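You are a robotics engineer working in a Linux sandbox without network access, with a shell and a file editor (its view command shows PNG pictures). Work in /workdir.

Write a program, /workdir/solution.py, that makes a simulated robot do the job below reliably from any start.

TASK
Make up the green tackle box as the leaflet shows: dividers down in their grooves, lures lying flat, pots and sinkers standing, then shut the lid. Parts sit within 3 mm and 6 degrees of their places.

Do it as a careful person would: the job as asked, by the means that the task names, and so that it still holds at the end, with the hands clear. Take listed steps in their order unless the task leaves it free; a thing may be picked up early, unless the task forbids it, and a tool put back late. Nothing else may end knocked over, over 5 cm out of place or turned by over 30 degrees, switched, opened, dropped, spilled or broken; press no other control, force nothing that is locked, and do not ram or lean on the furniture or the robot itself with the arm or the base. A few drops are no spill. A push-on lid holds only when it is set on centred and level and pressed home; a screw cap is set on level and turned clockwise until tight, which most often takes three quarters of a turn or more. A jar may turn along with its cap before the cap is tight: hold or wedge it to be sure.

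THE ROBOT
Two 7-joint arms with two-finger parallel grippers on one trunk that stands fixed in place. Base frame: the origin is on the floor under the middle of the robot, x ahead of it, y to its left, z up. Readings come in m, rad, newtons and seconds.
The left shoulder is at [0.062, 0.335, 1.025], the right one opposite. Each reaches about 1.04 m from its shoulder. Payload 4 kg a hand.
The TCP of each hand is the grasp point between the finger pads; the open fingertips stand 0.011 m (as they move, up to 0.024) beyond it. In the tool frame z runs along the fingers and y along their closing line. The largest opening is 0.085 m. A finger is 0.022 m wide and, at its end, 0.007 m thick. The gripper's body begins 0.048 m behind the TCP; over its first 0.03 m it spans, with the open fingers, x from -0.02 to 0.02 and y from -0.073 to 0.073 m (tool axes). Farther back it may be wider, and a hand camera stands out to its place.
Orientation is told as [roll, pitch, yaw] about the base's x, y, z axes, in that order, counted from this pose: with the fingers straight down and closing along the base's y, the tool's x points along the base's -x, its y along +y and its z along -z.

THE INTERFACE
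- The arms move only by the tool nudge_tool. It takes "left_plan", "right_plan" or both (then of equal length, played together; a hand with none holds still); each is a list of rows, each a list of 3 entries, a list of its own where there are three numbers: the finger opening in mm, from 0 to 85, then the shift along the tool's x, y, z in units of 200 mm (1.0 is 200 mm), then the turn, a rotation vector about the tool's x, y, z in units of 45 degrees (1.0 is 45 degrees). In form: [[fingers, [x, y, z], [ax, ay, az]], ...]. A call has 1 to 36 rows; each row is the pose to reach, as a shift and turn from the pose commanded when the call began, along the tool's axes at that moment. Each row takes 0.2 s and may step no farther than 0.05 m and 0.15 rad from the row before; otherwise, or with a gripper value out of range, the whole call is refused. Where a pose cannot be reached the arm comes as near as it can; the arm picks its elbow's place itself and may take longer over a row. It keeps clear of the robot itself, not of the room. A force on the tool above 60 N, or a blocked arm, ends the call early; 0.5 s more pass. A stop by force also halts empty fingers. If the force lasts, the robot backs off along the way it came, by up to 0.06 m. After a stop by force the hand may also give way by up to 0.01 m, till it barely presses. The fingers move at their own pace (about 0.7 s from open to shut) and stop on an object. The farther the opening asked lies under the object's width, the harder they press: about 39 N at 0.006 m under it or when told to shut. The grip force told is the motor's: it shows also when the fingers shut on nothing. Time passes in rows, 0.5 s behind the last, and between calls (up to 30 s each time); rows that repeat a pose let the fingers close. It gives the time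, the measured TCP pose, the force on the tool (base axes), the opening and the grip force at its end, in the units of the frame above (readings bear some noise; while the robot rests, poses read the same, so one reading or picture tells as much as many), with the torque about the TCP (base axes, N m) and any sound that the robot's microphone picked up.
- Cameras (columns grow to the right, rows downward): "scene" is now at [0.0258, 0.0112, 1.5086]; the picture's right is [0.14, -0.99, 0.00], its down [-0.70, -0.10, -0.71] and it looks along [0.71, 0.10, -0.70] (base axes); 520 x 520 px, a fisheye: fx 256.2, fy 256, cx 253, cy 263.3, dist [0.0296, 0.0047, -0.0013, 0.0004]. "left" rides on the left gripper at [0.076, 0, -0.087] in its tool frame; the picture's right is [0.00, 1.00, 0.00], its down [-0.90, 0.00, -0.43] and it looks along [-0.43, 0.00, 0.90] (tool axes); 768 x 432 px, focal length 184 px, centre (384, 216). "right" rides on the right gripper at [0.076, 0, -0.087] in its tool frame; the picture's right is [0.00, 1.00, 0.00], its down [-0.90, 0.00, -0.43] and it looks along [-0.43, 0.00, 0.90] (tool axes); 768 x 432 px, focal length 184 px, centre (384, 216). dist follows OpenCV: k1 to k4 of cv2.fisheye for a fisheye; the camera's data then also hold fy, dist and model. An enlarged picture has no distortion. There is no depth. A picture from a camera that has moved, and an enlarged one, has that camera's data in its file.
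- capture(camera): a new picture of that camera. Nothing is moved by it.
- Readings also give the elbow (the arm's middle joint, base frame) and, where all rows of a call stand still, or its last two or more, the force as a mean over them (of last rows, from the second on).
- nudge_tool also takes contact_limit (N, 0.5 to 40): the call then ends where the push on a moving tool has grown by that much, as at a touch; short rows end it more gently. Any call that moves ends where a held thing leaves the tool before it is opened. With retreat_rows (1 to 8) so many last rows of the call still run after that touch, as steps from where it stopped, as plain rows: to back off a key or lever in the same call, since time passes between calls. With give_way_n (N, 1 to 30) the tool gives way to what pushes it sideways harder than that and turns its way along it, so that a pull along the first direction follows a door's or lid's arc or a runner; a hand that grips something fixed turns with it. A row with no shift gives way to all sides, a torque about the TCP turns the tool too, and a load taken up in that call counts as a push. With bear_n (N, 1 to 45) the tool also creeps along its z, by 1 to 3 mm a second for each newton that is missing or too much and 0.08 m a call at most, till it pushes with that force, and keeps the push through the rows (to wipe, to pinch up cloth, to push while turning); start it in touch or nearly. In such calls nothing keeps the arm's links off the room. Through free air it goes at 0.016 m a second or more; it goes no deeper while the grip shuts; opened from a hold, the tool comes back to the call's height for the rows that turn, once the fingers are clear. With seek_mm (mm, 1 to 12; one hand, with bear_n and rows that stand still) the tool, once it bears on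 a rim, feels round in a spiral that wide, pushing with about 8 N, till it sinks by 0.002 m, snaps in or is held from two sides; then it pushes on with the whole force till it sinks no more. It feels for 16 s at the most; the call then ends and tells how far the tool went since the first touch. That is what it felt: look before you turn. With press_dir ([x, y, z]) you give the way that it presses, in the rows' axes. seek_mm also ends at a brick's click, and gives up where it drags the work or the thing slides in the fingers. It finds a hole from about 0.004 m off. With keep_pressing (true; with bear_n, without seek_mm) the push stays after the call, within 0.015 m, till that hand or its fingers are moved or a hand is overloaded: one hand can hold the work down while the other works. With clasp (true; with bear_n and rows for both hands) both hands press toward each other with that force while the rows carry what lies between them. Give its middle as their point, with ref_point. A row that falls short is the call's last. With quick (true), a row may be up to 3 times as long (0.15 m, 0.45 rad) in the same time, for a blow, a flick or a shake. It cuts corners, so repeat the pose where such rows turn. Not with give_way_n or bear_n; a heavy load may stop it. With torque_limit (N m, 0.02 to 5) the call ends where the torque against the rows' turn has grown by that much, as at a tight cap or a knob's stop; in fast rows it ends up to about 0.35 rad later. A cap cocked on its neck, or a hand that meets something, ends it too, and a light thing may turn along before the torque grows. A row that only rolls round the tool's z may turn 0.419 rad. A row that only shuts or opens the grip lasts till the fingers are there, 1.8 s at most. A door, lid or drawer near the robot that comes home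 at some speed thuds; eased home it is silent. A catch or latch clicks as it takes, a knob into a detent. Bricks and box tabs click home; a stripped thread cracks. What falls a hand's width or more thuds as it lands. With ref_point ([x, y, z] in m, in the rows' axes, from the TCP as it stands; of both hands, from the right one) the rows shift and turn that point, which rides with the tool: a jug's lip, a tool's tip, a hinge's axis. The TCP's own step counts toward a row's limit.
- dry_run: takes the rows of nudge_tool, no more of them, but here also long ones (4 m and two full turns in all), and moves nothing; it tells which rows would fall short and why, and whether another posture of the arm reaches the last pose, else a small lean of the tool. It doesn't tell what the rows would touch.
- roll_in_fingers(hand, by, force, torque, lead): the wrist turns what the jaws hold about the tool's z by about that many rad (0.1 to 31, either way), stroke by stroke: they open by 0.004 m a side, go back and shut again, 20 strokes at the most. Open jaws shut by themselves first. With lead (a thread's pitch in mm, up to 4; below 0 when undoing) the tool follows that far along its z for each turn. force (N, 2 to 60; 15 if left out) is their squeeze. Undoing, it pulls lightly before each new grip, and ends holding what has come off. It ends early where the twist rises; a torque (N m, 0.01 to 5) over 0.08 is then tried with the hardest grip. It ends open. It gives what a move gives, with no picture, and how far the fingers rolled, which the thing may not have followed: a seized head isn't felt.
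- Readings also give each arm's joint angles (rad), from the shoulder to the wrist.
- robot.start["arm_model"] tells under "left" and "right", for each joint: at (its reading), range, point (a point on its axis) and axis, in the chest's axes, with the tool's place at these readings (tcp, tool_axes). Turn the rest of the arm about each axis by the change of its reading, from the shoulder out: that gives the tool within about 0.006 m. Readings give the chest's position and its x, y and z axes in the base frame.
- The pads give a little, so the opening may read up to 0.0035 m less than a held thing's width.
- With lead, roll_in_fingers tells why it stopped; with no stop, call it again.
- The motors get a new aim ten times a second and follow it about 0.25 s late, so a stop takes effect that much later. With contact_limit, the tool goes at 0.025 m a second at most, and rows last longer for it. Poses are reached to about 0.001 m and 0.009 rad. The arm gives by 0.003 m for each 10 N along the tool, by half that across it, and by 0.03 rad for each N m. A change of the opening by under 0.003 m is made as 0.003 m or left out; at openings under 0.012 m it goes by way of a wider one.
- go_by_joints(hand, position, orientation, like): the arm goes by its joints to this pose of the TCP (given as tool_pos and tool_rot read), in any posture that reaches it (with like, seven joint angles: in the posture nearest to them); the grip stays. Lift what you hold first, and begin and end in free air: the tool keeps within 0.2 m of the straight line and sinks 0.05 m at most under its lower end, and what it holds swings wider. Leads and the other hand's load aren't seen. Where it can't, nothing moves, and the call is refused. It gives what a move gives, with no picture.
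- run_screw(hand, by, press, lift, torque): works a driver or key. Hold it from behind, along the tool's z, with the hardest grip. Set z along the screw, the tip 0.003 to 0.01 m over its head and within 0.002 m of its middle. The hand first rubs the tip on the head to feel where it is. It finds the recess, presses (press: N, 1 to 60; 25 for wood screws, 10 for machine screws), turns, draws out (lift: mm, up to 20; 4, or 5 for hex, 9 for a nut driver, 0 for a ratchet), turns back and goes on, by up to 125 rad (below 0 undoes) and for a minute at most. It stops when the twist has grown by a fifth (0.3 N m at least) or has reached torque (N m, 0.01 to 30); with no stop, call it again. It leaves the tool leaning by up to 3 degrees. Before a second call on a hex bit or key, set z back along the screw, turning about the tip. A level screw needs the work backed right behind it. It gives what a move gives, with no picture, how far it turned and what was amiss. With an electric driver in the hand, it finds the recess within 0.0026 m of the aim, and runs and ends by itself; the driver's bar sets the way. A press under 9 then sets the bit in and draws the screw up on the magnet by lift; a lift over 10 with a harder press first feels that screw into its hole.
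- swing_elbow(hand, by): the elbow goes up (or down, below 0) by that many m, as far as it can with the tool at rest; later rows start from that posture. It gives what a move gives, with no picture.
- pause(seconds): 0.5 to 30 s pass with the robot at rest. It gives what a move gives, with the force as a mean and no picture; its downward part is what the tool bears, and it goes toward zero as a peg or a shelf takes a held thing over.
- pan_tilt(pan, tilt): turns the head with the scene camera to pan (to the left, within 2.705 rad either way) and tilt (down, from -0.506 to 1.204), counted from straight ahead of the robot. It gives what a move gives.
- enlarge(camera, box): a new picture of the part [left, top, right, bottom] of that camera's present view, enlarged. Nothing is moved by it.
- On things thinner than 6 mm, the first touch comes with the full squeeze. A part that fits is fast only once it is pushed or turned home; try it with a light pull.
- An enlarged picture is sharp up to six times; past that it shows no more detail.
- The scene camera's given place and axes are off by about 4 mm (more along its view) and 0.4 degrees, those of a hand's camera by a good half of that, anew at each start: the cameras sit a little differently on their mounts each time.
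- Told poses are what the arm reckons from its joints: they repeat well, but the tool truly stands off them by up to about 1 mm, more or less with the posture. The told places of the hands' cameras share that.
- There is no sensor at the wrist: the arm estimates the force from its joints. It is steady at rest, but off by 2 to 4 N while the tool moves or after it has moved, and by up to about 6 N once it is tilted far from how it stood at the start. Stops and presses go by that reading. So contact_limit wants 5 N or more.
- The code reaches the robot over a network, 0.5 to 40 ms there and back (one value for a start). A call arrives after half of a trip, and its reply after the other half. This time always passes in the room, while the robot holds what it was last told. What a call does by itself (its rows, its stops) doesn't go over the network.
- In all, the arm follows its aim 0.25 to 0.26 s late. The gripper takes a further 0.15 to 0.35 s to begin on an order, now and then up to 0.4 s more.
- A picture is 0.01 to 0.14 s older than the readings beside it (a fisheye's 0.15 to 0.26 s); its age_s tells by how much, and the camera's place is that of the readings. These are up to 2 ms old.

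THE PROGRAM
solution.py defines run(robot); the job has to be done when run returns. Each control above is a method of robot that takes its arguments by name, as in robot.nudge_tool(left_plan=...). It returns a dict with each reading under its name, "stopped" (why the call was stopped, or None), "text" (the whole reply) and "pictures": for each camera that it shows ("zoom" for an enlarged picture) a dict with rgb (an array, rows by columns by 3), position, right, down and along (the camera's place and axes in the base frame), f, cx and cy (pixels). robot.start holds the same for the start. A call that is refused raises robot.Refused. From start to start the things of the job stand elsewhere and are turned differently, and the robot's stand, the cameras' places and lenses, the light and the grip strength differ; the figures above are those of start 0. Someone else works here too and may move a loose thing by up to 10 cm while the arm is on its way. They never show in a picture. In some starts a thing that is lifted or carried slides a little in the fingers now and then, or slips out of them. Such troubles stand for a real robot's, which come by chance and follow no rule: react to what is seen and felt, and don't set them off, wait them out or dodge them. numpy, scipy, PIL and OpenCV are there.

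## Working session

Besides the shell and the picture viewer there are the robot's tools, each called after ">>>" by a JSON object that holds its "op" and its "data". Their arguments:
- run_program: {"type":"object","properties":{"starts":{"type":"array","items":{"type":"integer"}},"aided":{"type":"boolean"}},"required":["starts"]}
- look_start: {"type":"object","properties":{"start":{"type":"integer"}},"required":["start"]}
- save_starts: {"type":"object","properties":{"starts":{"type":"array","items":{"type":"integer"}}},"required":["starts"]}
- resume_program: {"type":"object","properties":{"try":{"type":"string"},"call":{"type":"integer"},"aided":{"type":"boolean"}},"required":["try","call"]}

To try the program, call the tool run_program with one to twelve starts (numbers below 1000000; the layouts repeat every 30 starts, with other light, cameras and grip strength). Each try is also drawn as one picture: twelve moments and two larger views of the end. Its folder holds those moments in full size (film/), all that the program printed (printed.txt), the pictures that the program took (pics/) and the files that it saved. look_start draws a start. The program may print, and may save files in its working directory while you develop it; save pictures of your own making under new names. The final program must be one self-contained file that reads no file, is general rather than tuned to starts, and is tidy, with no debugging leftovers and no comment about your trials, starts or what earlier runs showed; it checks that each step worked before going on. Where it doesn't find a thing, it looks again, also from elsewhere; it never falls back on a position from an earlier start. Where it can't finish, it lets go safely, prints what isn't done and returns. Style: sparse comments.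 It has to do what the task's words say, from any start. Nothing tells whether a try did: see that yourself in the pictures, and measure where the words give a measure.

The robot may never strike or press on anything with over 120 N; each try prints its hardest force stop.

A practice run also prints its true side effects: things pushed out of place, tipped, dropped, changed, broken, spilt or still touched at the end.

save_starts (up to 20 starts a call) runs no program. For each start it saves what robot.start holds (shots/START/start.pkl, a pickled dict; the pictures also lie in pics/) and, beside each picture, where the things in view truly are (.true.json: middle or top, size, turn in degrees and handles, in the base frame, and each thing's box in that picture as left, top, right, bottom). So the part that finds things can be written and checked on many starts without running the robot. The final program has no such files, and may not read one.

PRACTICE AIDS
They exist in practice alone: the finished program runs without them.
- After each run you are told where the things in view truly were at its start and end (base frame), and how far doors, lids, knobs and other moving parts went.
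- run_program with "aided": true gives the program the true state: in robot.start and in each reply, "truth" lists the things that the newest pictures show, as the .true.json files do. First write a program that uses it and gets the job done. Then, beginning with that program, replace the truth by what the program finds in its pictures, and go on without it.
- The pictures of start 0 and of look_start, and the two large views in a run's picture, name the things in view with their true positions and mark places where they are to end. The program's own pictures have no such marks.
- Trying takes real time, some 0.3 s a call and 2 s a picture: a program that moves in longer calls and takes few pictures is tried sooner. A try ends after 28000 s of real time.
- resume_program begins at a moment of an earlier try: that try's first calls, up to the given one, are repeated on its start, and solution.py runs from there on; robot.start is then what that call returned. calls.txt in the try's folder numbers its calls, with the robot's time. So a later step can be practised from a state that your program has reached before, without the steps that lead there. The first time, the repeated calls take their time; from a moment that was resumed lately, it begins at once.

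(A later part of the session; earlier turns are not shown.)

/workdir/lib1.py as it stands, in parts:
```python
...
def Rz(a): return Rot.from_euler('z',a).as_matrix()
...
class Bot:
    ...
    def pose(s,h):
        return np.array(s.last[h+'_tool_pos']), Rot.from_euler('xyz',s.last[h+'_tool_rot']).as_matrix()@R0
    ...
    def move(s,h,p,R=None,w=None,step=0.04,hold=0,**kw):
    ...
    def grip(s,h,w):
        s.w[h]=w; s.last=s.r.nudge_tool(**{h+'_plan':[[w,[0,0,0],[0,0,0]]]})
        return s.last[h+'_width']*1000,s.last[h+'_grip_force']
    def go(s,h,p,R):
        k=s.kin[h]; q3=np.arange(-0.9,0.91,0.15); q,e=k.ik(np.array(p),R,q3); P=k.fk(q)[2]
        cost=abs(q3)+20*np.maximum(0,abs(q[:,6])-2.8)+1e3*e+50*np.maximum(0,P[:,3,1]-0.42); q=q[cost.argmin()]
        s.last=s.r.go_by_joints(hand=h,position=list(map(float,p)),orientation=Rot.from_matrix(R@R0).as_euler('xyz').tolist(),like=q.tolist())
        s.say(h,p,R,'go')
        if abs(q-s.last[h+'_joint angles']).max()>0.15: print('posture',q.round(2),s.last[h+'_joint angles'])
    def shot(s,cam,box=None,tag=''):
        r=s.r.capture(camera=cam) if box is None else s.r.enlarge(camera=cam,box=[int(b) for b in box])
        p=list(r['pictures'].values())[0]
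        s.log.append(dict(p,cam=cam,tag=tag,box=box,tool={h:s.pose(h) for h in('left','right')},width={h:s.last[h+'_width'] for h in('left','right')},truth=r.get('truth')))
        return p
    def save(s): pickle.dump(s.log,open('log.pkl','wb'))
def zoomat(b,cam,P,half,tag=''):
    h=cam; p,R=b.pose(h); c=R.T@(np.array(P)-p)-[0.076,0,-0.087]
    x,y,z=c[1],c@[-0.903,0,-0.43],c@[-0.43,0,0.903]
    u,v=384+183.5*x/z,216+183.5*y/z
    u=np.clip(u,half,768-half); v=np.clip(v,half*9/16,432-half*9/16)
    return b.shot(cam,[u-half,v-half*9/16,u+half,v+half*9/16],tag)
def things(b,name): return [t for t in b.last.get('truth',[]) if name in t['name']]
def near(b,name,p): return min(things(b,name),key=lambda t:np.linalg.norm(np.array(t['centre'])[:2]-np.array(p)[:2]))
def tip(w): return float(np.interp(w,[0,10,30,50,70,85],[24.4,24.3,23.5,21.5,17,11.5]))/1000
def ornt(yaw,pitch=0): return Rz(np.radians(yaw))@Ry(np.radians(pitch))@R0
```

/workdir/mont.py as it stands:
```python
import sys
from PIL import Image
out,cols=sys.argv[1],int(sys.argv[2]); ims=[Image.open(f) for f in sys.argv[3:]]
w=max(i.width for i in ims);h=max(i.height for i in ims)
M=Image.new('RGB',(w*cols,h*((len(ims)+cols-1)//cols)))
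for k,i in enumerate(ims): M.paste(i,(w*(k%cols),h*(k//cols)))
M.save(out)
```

>>> {"op": "run_program", "data": {"starts": [9], "aided": true}}

```text
start 9: the program ran to its end; ended at 248 s after 212 calls; force stops 0; side effects: none; picture: runs/010_start9/film.png
truly, at the start (base frame, m): green tackle box middle [0.575, 0.03, 0.757], turned -90.0 degrees; box divider middle [0.408, 0.437, 0.761], turned -80.0 degrees; box divider middle [0.414, 0.403, 0.761], turned -80.0 degrees; box divider middle [0.42, 0.37, 0.761], turned -80.0 degrees; box divider middle [0.426, 0.336, 0.761], turned -80.0 degrees; box divider middle [0.432, 0.303, 0.761], turned -80.0 degrees; box divider middle [0.438, 0.269, 0.761], turned -80.0 degrees; green minnow lure middle [0.576, 0.495, 0.748], turned 66.0 degrees; white popper lure middle [0.541, 0.401, 0.748], turned 142.0 degrees; orange crank lure middle [0.635, 0.229, 0.748], turned -82.0 degrees; yellow shot pot middle [0.462, 0.045, 0.753], turned 35.0 degrees; blue swivel pot middle [0.503, -0.162, 0.753], turned 29.0 degrees; red bead pot middle [0.474, -0.301, 0.753], turned -140.0 degrees; bell sinker middle [0.46, -0.022, 0.753], turned 89.0 degrees; bell sinker middle [0.575, -0.155, 0.753], turned 149.0 degrees; bell sinker middle [0.554, -0.334, 0.753], turned 72.0 degrees
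truly, at the end (base frame, m): green tackle box middle [0.577, 0.03, 0.757], turned -90.0 degrees; box divider middle [0.409, 0.436, 0.761], turned -80.0 degrees; box divider middle [0.414, 0.402, 0.761], turned -80.0 degrees; box divider middle [0.42, 0.369, 0.761], turned -80.0 degrees; box divider middle [0.547, 0.127, 0.759], turned -90.0 degrees; box divider middle [0.548, 0.03, 0.759], turned -90.0 degrees; box divider middle [0.547, 0.055, 0.759], turned -90.0 degrees; green minnow lure middle [0.576, 0.495, 0.748], turned 66.0 degrees; white popper lure middle [0.541, 0.401, 0.748], turned 142.0 degrees; orange crank lure middle [0.635, 0.229, 0.748], turned -82.0 degrees; yellow shot pot middle [0.462, 0.045, 0.753], turned 35.0 degrees; blue swivel pot middle [0.503, -0.162, 0.753], turned 29.0 degrees; red bead pot middle [0.474, -0.301, 0.753], turned -140.0 degrees; bell sinker middle [0.563, 0.046, 0.758], turned 87.0 degrees; bell sinker middle [0.575, -0.155, 0.753], turned 149.0 degrees; bell sinker middle [0.554, -0.334, 0.753], turned 72.0 degrees
tilt 0 [  0 -30  19] tilt 0
mv right t 101.3 err [ 0.7  0.6 16.2] [-0.1 -0.   0.1] F [-0.6, -1.2, 0.5] w 0.0177 0.1 stopped in row 3 (right hand): the force on the tool changed by as muc
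probe -0.012 0.0004 x -0.0002 tip z 0.0332 [-24 -30  19] tilt 0 [  0 -30  19] tilt 0
mv right t 104.7 err [ 0.  0. 16.] [-0.3 -0.1 -0.2] F [-0.2, -1.7, 1.1] w 0.0177 0.3 stopped in row 3 (right hand): the force on the tool changed by as muc
probe -0.012 0.0008 x 0.0008 tip z 0.033 [-24 -30  19] tilt 0 [  0 -30  19] tilt 0
mv right t 108.0 err [ 0.2  0.1 15.9] [-0.3 -0.1 -0.1] F [0.0, -1.1, 1.0] w 0.0177 0.0 stopped in row 3 (right hand): the force on the tool changed by as muc
probe -0.012 0.0012 x 0.0011 tip z 0.0329 [-24 -30  19] tilt 0 [  0 -30  19] tilt 0
mv right t 111.8 err [ 0.2 -0.  16.5] [ 0.2 -0.2 -0.1] F [-0.5, -1.4, 1.5] w 0.0177 0.1 stopped in row 3 (right hand): the force on the tool changed by as muc
probe -0.1087 -0.0012 x -0.0012 tip z 0.0335 [-24 -30  19] tilt 0 [  0 -30  19] tilt 0
mv right t 115.8 err [ 0.4  0.2 16.5] [ 0.2 -0.2  0.3] F [0.2, -1.1, 0.4] w 0.0177 0.1 stopped in row 3 (right hand): the force on the tool changed by as muc
probe -0.1087 -0.0008 x -0.001 tip z 0.0335 [-24 -30  19] tilt 0 [  0 -30  19] tilt 0
mv right t 120.1 err [ 0.5  0.1 16.6] [ 0.1 -0.2 -0.1] F [-0.8, -0.9, 1.3] w 0.0177 0.0 stopped in row 3 (right hand): the force on the tool changed by as muc
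probe -0.1087 -0.0004 x -0.0005 tip z 0.0336 [-24 -30  19] tilt 0 [  0 -30  19] tilt 0
mv right t 125.0 err [ 0.7 -0.1 16.6] [-0.2  0.1  0.3] F [-0.8, -0.5, 0.8] w 0.0177 0.1 stopped in row 3 (right hand): the force on the tool changed by as muc
probe -0.1087 0 x 0.0001 tip z 0.0336 [-24 -30  19] tilt 0 [  0 -30  19] tilt 0
mv right t 128.6 err [-0.2 -0.3 16. ] [0.2 0.  0. ] F [-1.0, -0.5, 0.1] w 0.0177 0.1 stopped in row 4 (right hand): the force on the tool changed by as muc
probe -0.1087 0.0004 x 0.0007 tip z 0.033 [-24 -30  19] tilt 0 [  0 -30  19] tilt 0
probe -0.1087 0.0008 x 0.0012 tip z 0.0163 [-24 -30  19] tilt 0 [  0 -30  19] tilt 0
mv right t 137.0 err [ 0.2  0.2 15.4] [ 0.3 -0.1  0.1] F [0.0, -0.7, 0.6] w 0.0177 0.0 stopped in row 3 (right hand): the force on the tool changed by as muc
probe -0.1087 0.0012 x 0.001 tip z 0.0324 [-24 -30  19] tilt 0 [  0 -30  19] tilt 0
drop 9 20 [13.9 17.7] [-12 -29  35] tilt 1 -> [-12 -29  17] tilt 0
drop 11.5 30 [13.9 18.2] [-12 -31  34] tilt 1 -> [-12 -31  17] tilt 0
drop 9 17 [13.6 17.4] [-13 -31  36] tilt 3 -> [-16 -14  18] tilt 61
```

```bash
cd /workdir; R=$(ls -d runs/* | tail -1); grep -v '^mv' $R/printed.txt | cut -c1-200; grep -c '^mv' $R/printed.txt
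```

```text
probe -0.012 -0.0012 x -0.0016 tip z 0.0331 [-24 -30  19] tilt 0 [  0 -30  19] tilt 0
probe -0.012 -0.0008 x -0.0009 tip z 0.033 [-24 -30  19] tilt 0 [  0 -30  19] tilt 0
probe -0.012 -0.0004 x -0.0001 tip z 0.0329 [-24 -30  19] tilt 0 [  0 -30  19] tilt 0
probe -0.012 0 x -0.0 tip z 0.0331 [-24 -30  19] tilt 0 [  0 -30  19] tilt 0
probe -0.012 0.0004 x -0.0002 tip z 0.0332 [-24 -30  19] tilt 0 [  0 -30  19] tilt 0
probe -0.012 0.0008 x 0.0008 tip z 0.033 [-24 -30  19] tilt 0 [  0 -30  19] tilt 0
probe -0.012 0.0012 x 0.0011 tip z 0.0329 [-24 -30  19] tilt 0 [  0 -30  19] tilt 0
probe -0.1087 -0.0012 x -0.0012 tip z 0.0335 [-24 -30  19] tilt 0 [  0 -30  19] tilt 0
probe -0.1087 -0.0008 x -0.001 tip z 0.0335 [-24 -30  19] tilt 0 [  0 -30  19] tilt 0
probe -0.1087 -0.0004 x -0.0005 tip z 0.0336 [-24 -30  19] tilt 0 [  0 -30  19] tilt 0
probe -0.1087 0 x 0.0001 tip z 0.0336 [-24 -30  19] tilt 0 [  0 -30  19] tilt 0
probe -0.1087 0.0004 x 0.0007 tip z 0.033 [-24 -30  19] tilt 0 [  0 -30  19] tilt 0
probe -0.1087 0.0008 x 0.0012 tip z 0.0163 [-24 -30  19] tilt 0 [  0 -30  19] tilt 0
probe -0.1087 0.0012 x 0.001 tip z 0.0324 [-24 -30  19] tilt 0 [  0 -30  19] tilt 0
drop 9 20 [13.9 17.7] [-12 -29  35] tilt 1 -> [-12 -29  17] tilt 0
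drop 11.5 30 [13.9 18.2] [-12 -31  34] tilt 1 -> [-12 -31  17] tilt 0
drop 9 17 [13.6 17.4] [-13 -31  36] tilt 3 -> [-16 -14  18] tilt 61
13
```

```bash
cd /workdir
cat lib1.py > solution.py; cat >> solution.py <<'E'
def run(robot):
    b=Bot(robot); d=np.radians
    bx=things(b,'tackle')[0]; c=np.array(bx['centre']); c[2]=0.74; B=Rz(d(bx['yaw'])); by=bx['yaw']
    def L(x,y,z): return c+B@[x,y,z]
    def settle(h,p,R):
        for _ in range(3):
            b.move(h,p,R)
            if np.linalg.norm((b.pose(h)[0]-p)[:2])<0.0004: break
    h='right'; p=np.array([0.554,-0.334,0.753]); R=ornt(180,-45)
    if R[2,0]<0: R=ornt(180,45)
    print(R.round(2))
    b.go(h,p+Z*0.12,R)
    for hc,sq,drop in [(14,7,4),(15,7,4),(16,7,4),(16,7,4),(15,7,4),(17,6,3),(17,6,3),(18,4,2),(19,3,1),(15,7,5),(15,7,5),(15,7,6)]:
        t=near(b,'sinker',p); c0=np.array(t['centre']); p=c0.copy(); p[2]=0.74+hc/1000; p=p-R@[-0.011,0,tip(13)]
        if t['tilt']>5: break
        def st():
            t=near(b,'sinker',c0); return f"{np.round((np.array(t['centre'])-c0)*1000).astype(int)} tilt {t['tilt']}"
        b.move(h,p+Z*0.03,R,w=24); b.move(h,p,R); settle(h,p,R); g=b.grip(h,sq); b.move(h,p+Z*0.03,R); s0=st()
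        if hc==14: zoomat(b,h,b.pose(h)[0]+R[:,2]*0.02,64,'held')
        b.move(h,p+[-0.1,0,0.03],R); b.move(h,p+Z*0.03,R); b.move(h,p+Z*drop/1000,R); s1=st(); w=b.last[h+'_width']
        b.grip(h,19); b.move(h,p+Z*0.04,R); print(hc,drop,np.round(g,1),s0,'|',s1,w,'->',st()); p=c0
    b.move(h,b.pose(h)[0]+Z*0.14)
    R=ornt(by+180); b.grip(h,0)
    H=L(0.0,0.0625,0.0345)
    def at(ang,r): return H+B@[0,-r*np.cos(d(ang)),r*np.sin(d(ang))]
    R=ornt(by+180,0); R=Rot.from_rotvec(B[:,0]*d(20)).as_matrix()@R
    def tp(p): return p-R[:,2]*0.0244
    b.go(h,tp(at(125,0.123)+B@[0.09,0.02,0.05]),R)
    b.move(h,tp(at(125,0.123)+B@[0.09,0.02,-0.02]),R)
    for ang in (120,110,100,90,80,70,60,50,40,30,20,10):
        b.move(h,tp(at(ang,0.108)+B@[0.09,0.009*np.sin(d(ang)),0.003]),R,step=0.01); print(ang,b.last[h+'_force'],[(k,v) for k,v in b.last.items() if 'sound' in k or 'hear' in k or 'micro' in k],things(b,'tackle')[0]['centre'])
        if ang in(110,90,70,50,30): b.shot('scene',[215,200,325,310],'lid')
    b.move(h,tp(L(0.09,-0.05,0.07)),R); R=ornt(by+180); b.move(h,tp(L(0.0,-0.052,0.06)),R); b.shot('scene',[215,200,325,310],'lid')
    b.v=1
    r=b.move(h,tp(L(0.0,-0.052,0.03)),R,step=0.003,contact_limit=25); print(r['text']); print(b.pose(h)[0][2]-0.74-tip(0))
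    b.move(h,tp(L(0,-0.05,0.12)),R); b.shot('scene',[215,200,325,310],'lid')
    b.save()
E
```

```text
(no output)
```

>>> {"op": "run_program", "data": {"starts": [9], "aided": true}}

```text
start 9: the program ran to its end; ended at 58 s after 50 calls; force stops 0; side effects: none; picture: runs/011_start9/film.png
truly, at the start (base frame, m): green tackle box middle [0.575, 0.03, 0.757], turned -90.0 degrees; box divider middle [0.408, 0.437, 0.761], turned -80.0 degrees; box divider middle [0.414, 0.403, 0.761], turned -80.0 degrees; box divider middle [0.42, 0.37, 0.761], turned -80.0 degrees; box divider middle [0.426, 0.336, 0.761], turned -80.0 degrees; box divider middle [0.432, 0.303, 0.761], turned -80.0 degrees; box divider middle [0.438, 0.269, 0.761], turned -80.0 degrees; green minnow lure middle [0.576, 0.495, 0.748], turned 66.0 degrees; white popper lure middle [0.541, 0.401, 0.748], turned 142.0 degrees; orange crank lure middle [0.635, 0.229, 0.748], turned -82.0 degrees; yellow shot pot middle [0.462, 0.045, 0.753], turned 35.0 degrees; blue swivel pot middle [0.503, -0.162, 0.753], turned 29.0 degrees; red bead pot middle [0.474, -0.301, 0.753], turned -140.0 degrees; bell sinker middle [0.46, -0.022, 0.753], turned 89.0 degrees; bell sinker middle [0.575, -0.155, 0.753], turned 149.0 degrees; bell sinker middle [0.554, -0.334, 0.753], turned 72.0 degrees
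truly, at the end (base frame, m): green tackle box middle [0.575, 0.03, 0.757], turned -90.0 degrees; box divider middle [0.408, 0.437, 0.761], turned -80.0 degrees; box divider middle [0.414, 0.403, 0.761], turned -80.0 degrees; box divider middle [0.42, 0.37, 0.761], turned -80.0 degrees; box divider middle [0.426, 0.336, 0.761], turned -80.0 degrees; box divider middle [0.432, 0.303, 0.761], turned -80.0 degrees; box divider middle [0.438, 0.269, 0.761], turned -80.0 degrees; green minnow lure middle [0.576, 0.495, 0.748], turned 66.0 degrees; white popper lure middle [0.541, 0.401, 0.748], turned 142.0 degrees; orange crank lure middle [0.635, 0.229, 0.748], turned -82.0 degrees; yellow shot pot middle [0.462, 0.045, 0.753], turned 35.0 degrees; blue swivel pot middle [0.503, -0.162, 0.753], turned 29.0 degrees; red bead pot middle [0.474, -0.301, 0.753], turned -140.0 degrees; bell sinker middle [0.46, -0.022, 0.753], turned 89.0 degrees; bell sinker middle [0.575, -0.155, 0.753], turned 149.0 degrees; bell sinker middle [0.532, -0.346, 0.747], turned 165.0 degrees
[[ 0.71 -0.    0.71]
 [-0.   -1.   -0.  ]
 [ 0.71  0.   -0.71]]
mv right t 14.4 err [75.1 -0.8  0.7] [0.1 0.1 0.1] F [-0.9, 1.4, 0.4] w 0.0136 22.3 None
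14 4 [13.6 26.3] [ 1  1 31] tilt 1 | [1 1 4] tilt 1 0.0136 -> [0 1 0] tilt 0
mv right t 24.0 err [-0.4  0.3  0.1] [ 0.   0.1 -0.1] F [-2.0, 1.3, 0.0] w 0.0065 0.1 stopped in row 1 (right hand): the held thing left the tool; the comma
mv right t 25.2 err [73.  -0.2 -0.7] [-0.1  0.2 -0.2] F [-0.8, 1.6, 0.7] w 0.0065 0.1 None
15 4 [13.3 22.6] [-22 -13  -6] tilt 101 | [-22 -13  -6] tilt 101 0.0065 -> [-22 -13  -6] tilt 101
120 [0.0, 0.9, 1.0] [] [0.575, 0.03, 0.757]
110 [-0.7, -0.3, -0.3] [] [0.575, 0.03, 0.757]
100 [-0.2, 1.8, -0.4] [] [0.575, 0.03, 0.757]
90 [-0.8, 1.0, 0.2] [] [0.575, 0.03, 0.757]
80 [-0.2, 0.5, 1.5] [] [0.575, 0.03, 0.757]
70 [0.0, 0.2, 0.9] [] [0.575, 0.03, 0.757]
60 [0.1, 0.7, 1.6] [] [0.575, 0.03, 0.757]
50 [-0.5, -0.5, 0.6] [] [0.575, 0.03, 0.757]
40 [-1.3, -0.1, 1.0] [] [0.575, 0.03, 0.757]
30 [0.7, 0.9, 1.5] [] [0.575, 0.03, 0.757]
20 [-0.6, 0.8, 1.5] [] [0.575, 0.03, 0.757]
10 [-1.6, 0.5, 0.2] [] [0.575, 0.03, 0.757]
mv right t 57.1 err [ 0.2 -0.1  9.6] [ 0.3 -0.1  0. ] F [-4.3, -3.7, 15.0] w 0.0 27.8 None
t: 57.1
left_tool_pos: [0.4678, 0.2756, 1.0814]
left_tool_rot: [0.0, 0.0, 0.0]
left_force: [0.3, 1.0, -0.5]
left_torque: [-0.34, 0.0, -0.09]
left_width: 0.0852
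left_grip_force: 0.0
left_joint angles: [-0.241, 0.281, -0.503, 1.452, 0.134, 1.443, 2.878]
left_elbow: [0.1691, 0.3631, 1.4302]
right_tool_pos: [0.5232, 0.0299, 0.804]
right_tool_rot: [-0.002, -0.005, 1.571]
right_force: [-4.3, -3.7, 15.0]
right_torque: [0.12, -0.05, -0.2]
right_width: 0.0
right_grip_force: 27.8
right_joint angles: [0.661, 0.887, 0.01, 1.285, -0.014, 0.967, -2.218]
right_elbow: [0.32, -0.1342, 1.2909]
right joints allow a turn about the tool's z of: [1.396, -5.934]
chest position: [-0.0003, -0.0002, 1.0248]
chest axes: [[1.0, 0.0, 0.0003], [0.0, 1.0, 0.0001], [-0.0003, -0.0001, 1.0]]
head pan, tilt: [-0.068, 0.997]
0.03960000000000006
mv right t 58.2 err [ 1.3 -1.  -8.8] [-0.   0.2  0. ] F [-0.2, 0.3, -1.5] w 0.0 26.8 None
```

```bash
cd /workdir; R=$(ls -d runs/* | tail -1); grep -v -E '^(left_|right_|chest|head|t:|right joints)' $R/printed.txt | cut -c1-200; cd $R/pics;  python3 /workdir/mont.py /workdir/v.png 3 $(ls *zoom.png)
```

```text
[[ 0.71 -0.    0.71]
 [-0.   -1.   -0.  ]
 [ 0.71  0.   -0.71]]
mv right t 14.4 err [75.1 -0.8  0.7] [0.1 0.1 0.1] F [-0.9, 1.4, 0.4] w 0.0136 22.3 None
14 4 [13.6 26.3] [ 1  1 31] tilt 1 | [1 1 4] tilt 1 0.0136 -> [0 1 0] tilt 0
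mv right t 24.0 err [-0.4  0.3  0.1] [ 0.   0.1 -0.1] F [-2.0, 1.3, 0.0] w 0.0065 0.1 stopped in row 1 (right hand): the held thing left the tool; the comma
mv right t 25.2 err [73.  -0.2 -0.7] [-0.1  0.2 -0.2] F [-0.8, 1.6, 0.7] w 0.0065 0.1 None
15 4 [13.3 22.6] [-22 -13  -6] tilt 101 | [-22 -13  -6] tilt 101 0.0065 -> [-22 -13  -6] tilt 101
120 [0.0, 0.9, 1.0] [] [0.575, 0.03, 0.757]
110 [-0.7, -0.3, -0.3] [] [0.575, 0.03, 0.757]
100 [-0.2, 1.8, -0.4] [] [0.575, 0.03, 0.757]
90 [-0.8, 1.0, 0.2] [] [0.575, 0.03, 0.757]
80 [-0.2, 0.5, 1.5] [] [0.575, 0.03, 0.757]
70 [0.0, 0.2, 0.9] [] [0.575, 0.03, 0.757]
60 [0.1, 0.7, 1.6] [] [0.575, 0.03, 0.757]
50 [-0.5, -0.5, 0.6] [] [0.575, 0.03, 0.757]
40 [-1.3, -0.1, 1.0] [] [0.575, 0.03, 0.757]
30 [0.7, 0.9, 1.5] [] [0.575, 0.03, 0.757]
20 [-0.6, 0.8, 1.5] [] [0.575, 0.03, 0.757]
10 [-1.6, 0.5, 0.2] [] [0.575, 0.03, 0.757]
mv right t 57.1 err [ 0.2 -0.1  9.6] [ 0.3 -0.1  0. ] F [-4.3, -3.7, 15.0] w 0.0 27.8 None
0.03960000000000006
mv right t 58.2 err [ 1.3 -1.  -8.8] [-0.   0.2  0. ] F [-0.2, 0.3, -1.5] w 0.0 26.8 None
```

```bash
cd /workdir && ls && cat geo.py && cat lib1.py
```

```text
geo.py
lib0.py
lib1.py
m0.png
m1.png
meas1.py
meas2.py
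meas3.py
mont.py
pics
runs
shots
solution.py
start0
tab.py
v.png
import numpy as np, cv2, pickle, json
def project(p,P):
    d=np.asarray(P,float)-p['position']
    x,y,z=d@p['right'],d@p['down'],d@p['along']
    if p.get('model')=='fisheye':
        r=np.hypot(x,y)+1e-12; t=np.arctan2(r,z); k=p['dist']
        s=t*(1+k[0]*t**2+k[1]*t**4+k[2]*t**6+k[3]*t**8)/r
        return np.stack([p['cx']+p['f']*x*s,p['cy']+p['fy']*y*s],-1)
    z=np.maximum(z,1e-6)
    return np.stack([p['cx']+p['f']*x/z,p['cy']+p['f']*y/z],-1)
def ray(p,uv):
    uv=np.asarray(uv,float)
    x=(uv[...,0]-p['cx'])/p['f']; y=(uv[...,1]-p['cy'])/p.get('fy',p['f'])
    if p.get('model')=='fisheye':
        rd=np.hypot(x,y)+1e-12; t=rd.copy(); k=p['dist']
        for _ in range(8): t=rd/(1+k[0]*t**2+k[1]*t**4+k[2]*t**6+k[3]*t**8)
        x,y,z=x/rd*np.sin(t),y/rd*np.sin(t),np.cos(t)
    else: z=np.ones_like(x)
    d=x[...,None]*p['right']+y[...,None]*p['down']+z[...,None]*p['along']
    return d/np.linalg.norm(d,axis=-1,keepdims=True)
def onz(p,uv,z):
    d=ray(p,uv); return p['position']+d*((z-p['position'][2])/d[...,2])[...,None]
def topview(p,z,x0,x1,y0,y1,res):
    X,Y=np.meshgrid(np.arange(x1,x0,-res),np.arange(y1,y0,-res),indexing='ij')
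    uv=project(p,np.stack([X,Y,np.full_like(X,z)],-1)).astype(np.float32)
    return cv2.remap(p['rgb'],uv[...,0],uv[...,1],cv2.INTER_LINEAR)
def start(s): return pickle.load(open(f'/workdir/shots/{s}/start.pkl','rb'))
def truth(s):
    T={}
    for c in ['scene','left','right']:
        for t in json.load(open(f'/workdir/shots/{s}/pics/000_{c}.true.json'))['things']:
            T[(t['name'],tuple(t['centre']))]=t
    return list(T.values())
def save(n,a): cv2.imwrite(n,np.ascontiguousarray(a[...,::-1]))
import numpy as np, pickle
from scipy.spatial.transform import Rotation as Rot
R0=np.diag([-1.,1,-1]); Z=np.array([0,0,1.])
def Rz(a): return Rot.from_euler('z',a).as_matrix()
def Ry(a): return Rot.from_euler('y',a).as_matrix()
def Rx(a): return Rot.from_euler('x',a).as_matrix()
def rodr(k,a):
    K=np.array([[0,-k[2],k[1]],[k[2],0,-k[0]],[-k[1],k[0],0]])
    return np.eye(3)+np.sin(a)[...,None,None]*K+(1-np.cos(a))[...,None,None]*(K@K)
class Kin:
    def __init__(s,start,h):
        m=start['arm_model'][h]; C=np.array(start['chest axes']).T; c=np.array(start['chest position'])
        s.at=np.array(m['at']); s.lim=np.array(m['range']); s.pt=np.array(m['point'])@C.T+c
        s.ax=np.array(m['axis'])@C.T; s.ax/=np.linalg.norm(s.ax,axis=1,keepdims=True)
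        s.tcp=C@m['tcp']+c; s.R=C@np.array(m['tool_axes']).T
    def fk(s,q):
        q=np.atleast_2d(q); n=len(q); R=np.tile(np.eye(3),(n,1,1)); t=np.zeros((n,3)); P=[];A=[]
        for j in range(7):
            P.append(R@s.pt[j]+t); A.append(R@s.ax[j])
            R=R@rodr(s.ax[j],q[:,j]-s.at[j]); t=P[-1]-R@s.pt[j]
        return R@s.tcp+t,R@s.R,np.stack(P,1),np.stack(A,1)
    def ik(s,p,R,q3):
        n=len(q3); p=np.broadcast_to(p,(n,3)); R=np.broadcast_to(R,(n,3,3))
        q=np.tile([0,.7,0,1.4,0,1.1,0.],(n,1)); q[:,2]=q3; d=p-0.3*R[:,:,2]-s.pt[1]
        q[:,0]=s.ax[0,2]*np.arctan2(d[:,1],d[:,0])+0.5*q3
        for _ in range(25):
            t,Rt,P,A=s.fk(q)
            e=np.hstack([p-t,0.3*np.cross(Rt[:,:,2],R[:,:,2])])
            z=Rt[:,None,:,2]
            J=np.concatenate([np.cross(A,t[:,None]-P),0.3*(A-z*(A*z).sum(-1,keepdims=True))],-1)[:,[0,1,3,4,5]]
            dq=np.linalg.solve(J@J.transpose(0,2,1)+1e-4*np.eye(5),J@e[...,None])[...,0]
            q[:,[0,1,3,4,5]]+=dq*np.minimum(1,0.4/(abs(dq).max(1,keepdims=True)+1e-9)); q[:,3]=np.maximum(q[:,3],0.1)
        q[:,6]=np.arctan2((np.cross(Rt[:,:,0],R[:,:,0])*A[:,6]).sum(1),(Rt[:,:,0]*R[:,:,0]).sum(1))
        return q,np.linalg.norm(e,axis=1)
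class Bot:
    def __init__(s,robot):
        s.r=robot; s.last=robot.start; s.w={h:robot.start[h+'_width']*1000 for h in('left','right')}; s.log=[]; s.kin={h:Kin(robot.start,h) for h in('left','right')}; s.v=0
    def pose(s,h):
        return np.array(s.last[h+'_tool_pos']), Rot.from_euler('xyz',s.last[h+'_tool_rot']).as_matrix()@R0
    def say(s,h,p,R,tag):
        p1,R1=s.pose(h); e=p1-p
        if s.v or s.last['stopped'] or abs(e).max()>0.002: print(tag,h,'t',s.last['t'],'err',np.round(e*1000,1),np.round(np.degrees(Rot.from_matrix(R1@R.T).as_rotvec()),1),'F',s.last[h+'_force'],'w',s.last[h+'_width'],s.last[h+'_grip_force'],str(s.last['stopped'])[:70])
    def move(s,h,p,R=None,w=None,step=0.04,hold=0,**kw):
        p0,Ra=s.pose(h)
        if R is None: R=Ra
        if w is not None: s.w[h]=w
        d=Ra.T@(np.array(p)-p0); rv=Rot.from_matrix(Ra.T@R).as_rotvec()
        n=int(max(1,np.ceil(np.linalg.norm(d)/step),np.ceil(np.linalg.norm(rv)/0.14)))
        rows=[[float(min(85,s.w[h])),(d*k/n/0.2).tolist(),(rv*k/n/(np.pi/4)).tolist()] for k in range(1,n+1)]
        rows+=[rows[-1]]*hold
        s.last=s.r.nudge_tool(**{h+'_plan':rows},**kw); s.say(h,p,R,'mv')
        return s.last
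    def grip(s,h,w):
        s.w[h]=w; s.last=s.r.nudge_tool(**{h+'_plan':[[w,[0,0,0],[0,0,0]]]})
        return s.last[h+'_width']*1000,s.last[h+'_grip_force']
    def go(s,h,p,R):
        k=s.kin[h]; q3=np.arange(-0.9,0.91,0.15); q,e=k.ik(np.array(p),R,q3); P=k.fk(q)[2]
        cost=abs(q3)+20*np.maximum(0,abs(q[:,6])-2.8)+1e3*e+50*np.maximum(0,P[:,3,1]-0.42); q=q[cost.argmin()]
        s.last=s.r.go_by_joints(hand=h,position=list(map(float,p)),orientation=Rot.from_matrix(R@R0).as_euler('xyz').tolist(),like=q.tolist())
        s.say(h,p,R,'go')
        if abs(q-s.last[h+'_joint angles']).max()>0.15: print('posture',q.round(2),s.last[h+'_joint angles'])
    def shot(s,cam,box=None,tag=''):
        r=s.r.capture(camera=cam) if box is None else s.r.enlarge(camera=cam,box=[int(b) for b in box])
        p=list(r['pictures'].values())[0]
        s.log.append(dict(p,cam=cam,tag=tag,box=box,tool={h:s.pose(h) for h in('left','right')},width={h:s.last[h+'_width'] for h in('left','right')},truth=r.get('truth')))
        return p
    def save(s): pickle.dump(s.log,open('log.pkl','wb'))
def zoomat(b,cam,P,half,tag=''):
    h=cam; p,R=b.pose(h); c=R.T@(np.array(P)-p)-[0.076,0,-0.087]
    x,y,z=c[1],c@[-0.903,0,-0.43],c@[-0.43,0,0.903]
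    u,v=384+183.5*x/z,216+183.5*y/z
    u=np.clip(u,half,768-half); v=np.clip(v,half*9/16,432-half*9/16)
    return b.shot(cam,[u-half,v-half*9/16,u+half,v+half*9/16],tag)
def things(b,name): return [t for t in b.last.get('truth',[]) if name in t['name']]
def near(b,name,p): return min(things(b,name),key=lambda t:np.linalg.norm(np.array(t['centre'])[:2]-np.array(p)[:2]))
def tip(w): return float(np.interp(w,[0,10,30,50,70,85],[24.4,24.3,23.5,21.5,17,11.5]))/1000
def ornt(yaw,pitch=0): return Rz(np.radians(yaw))@Ry(np.radians(pitch))@R0
```

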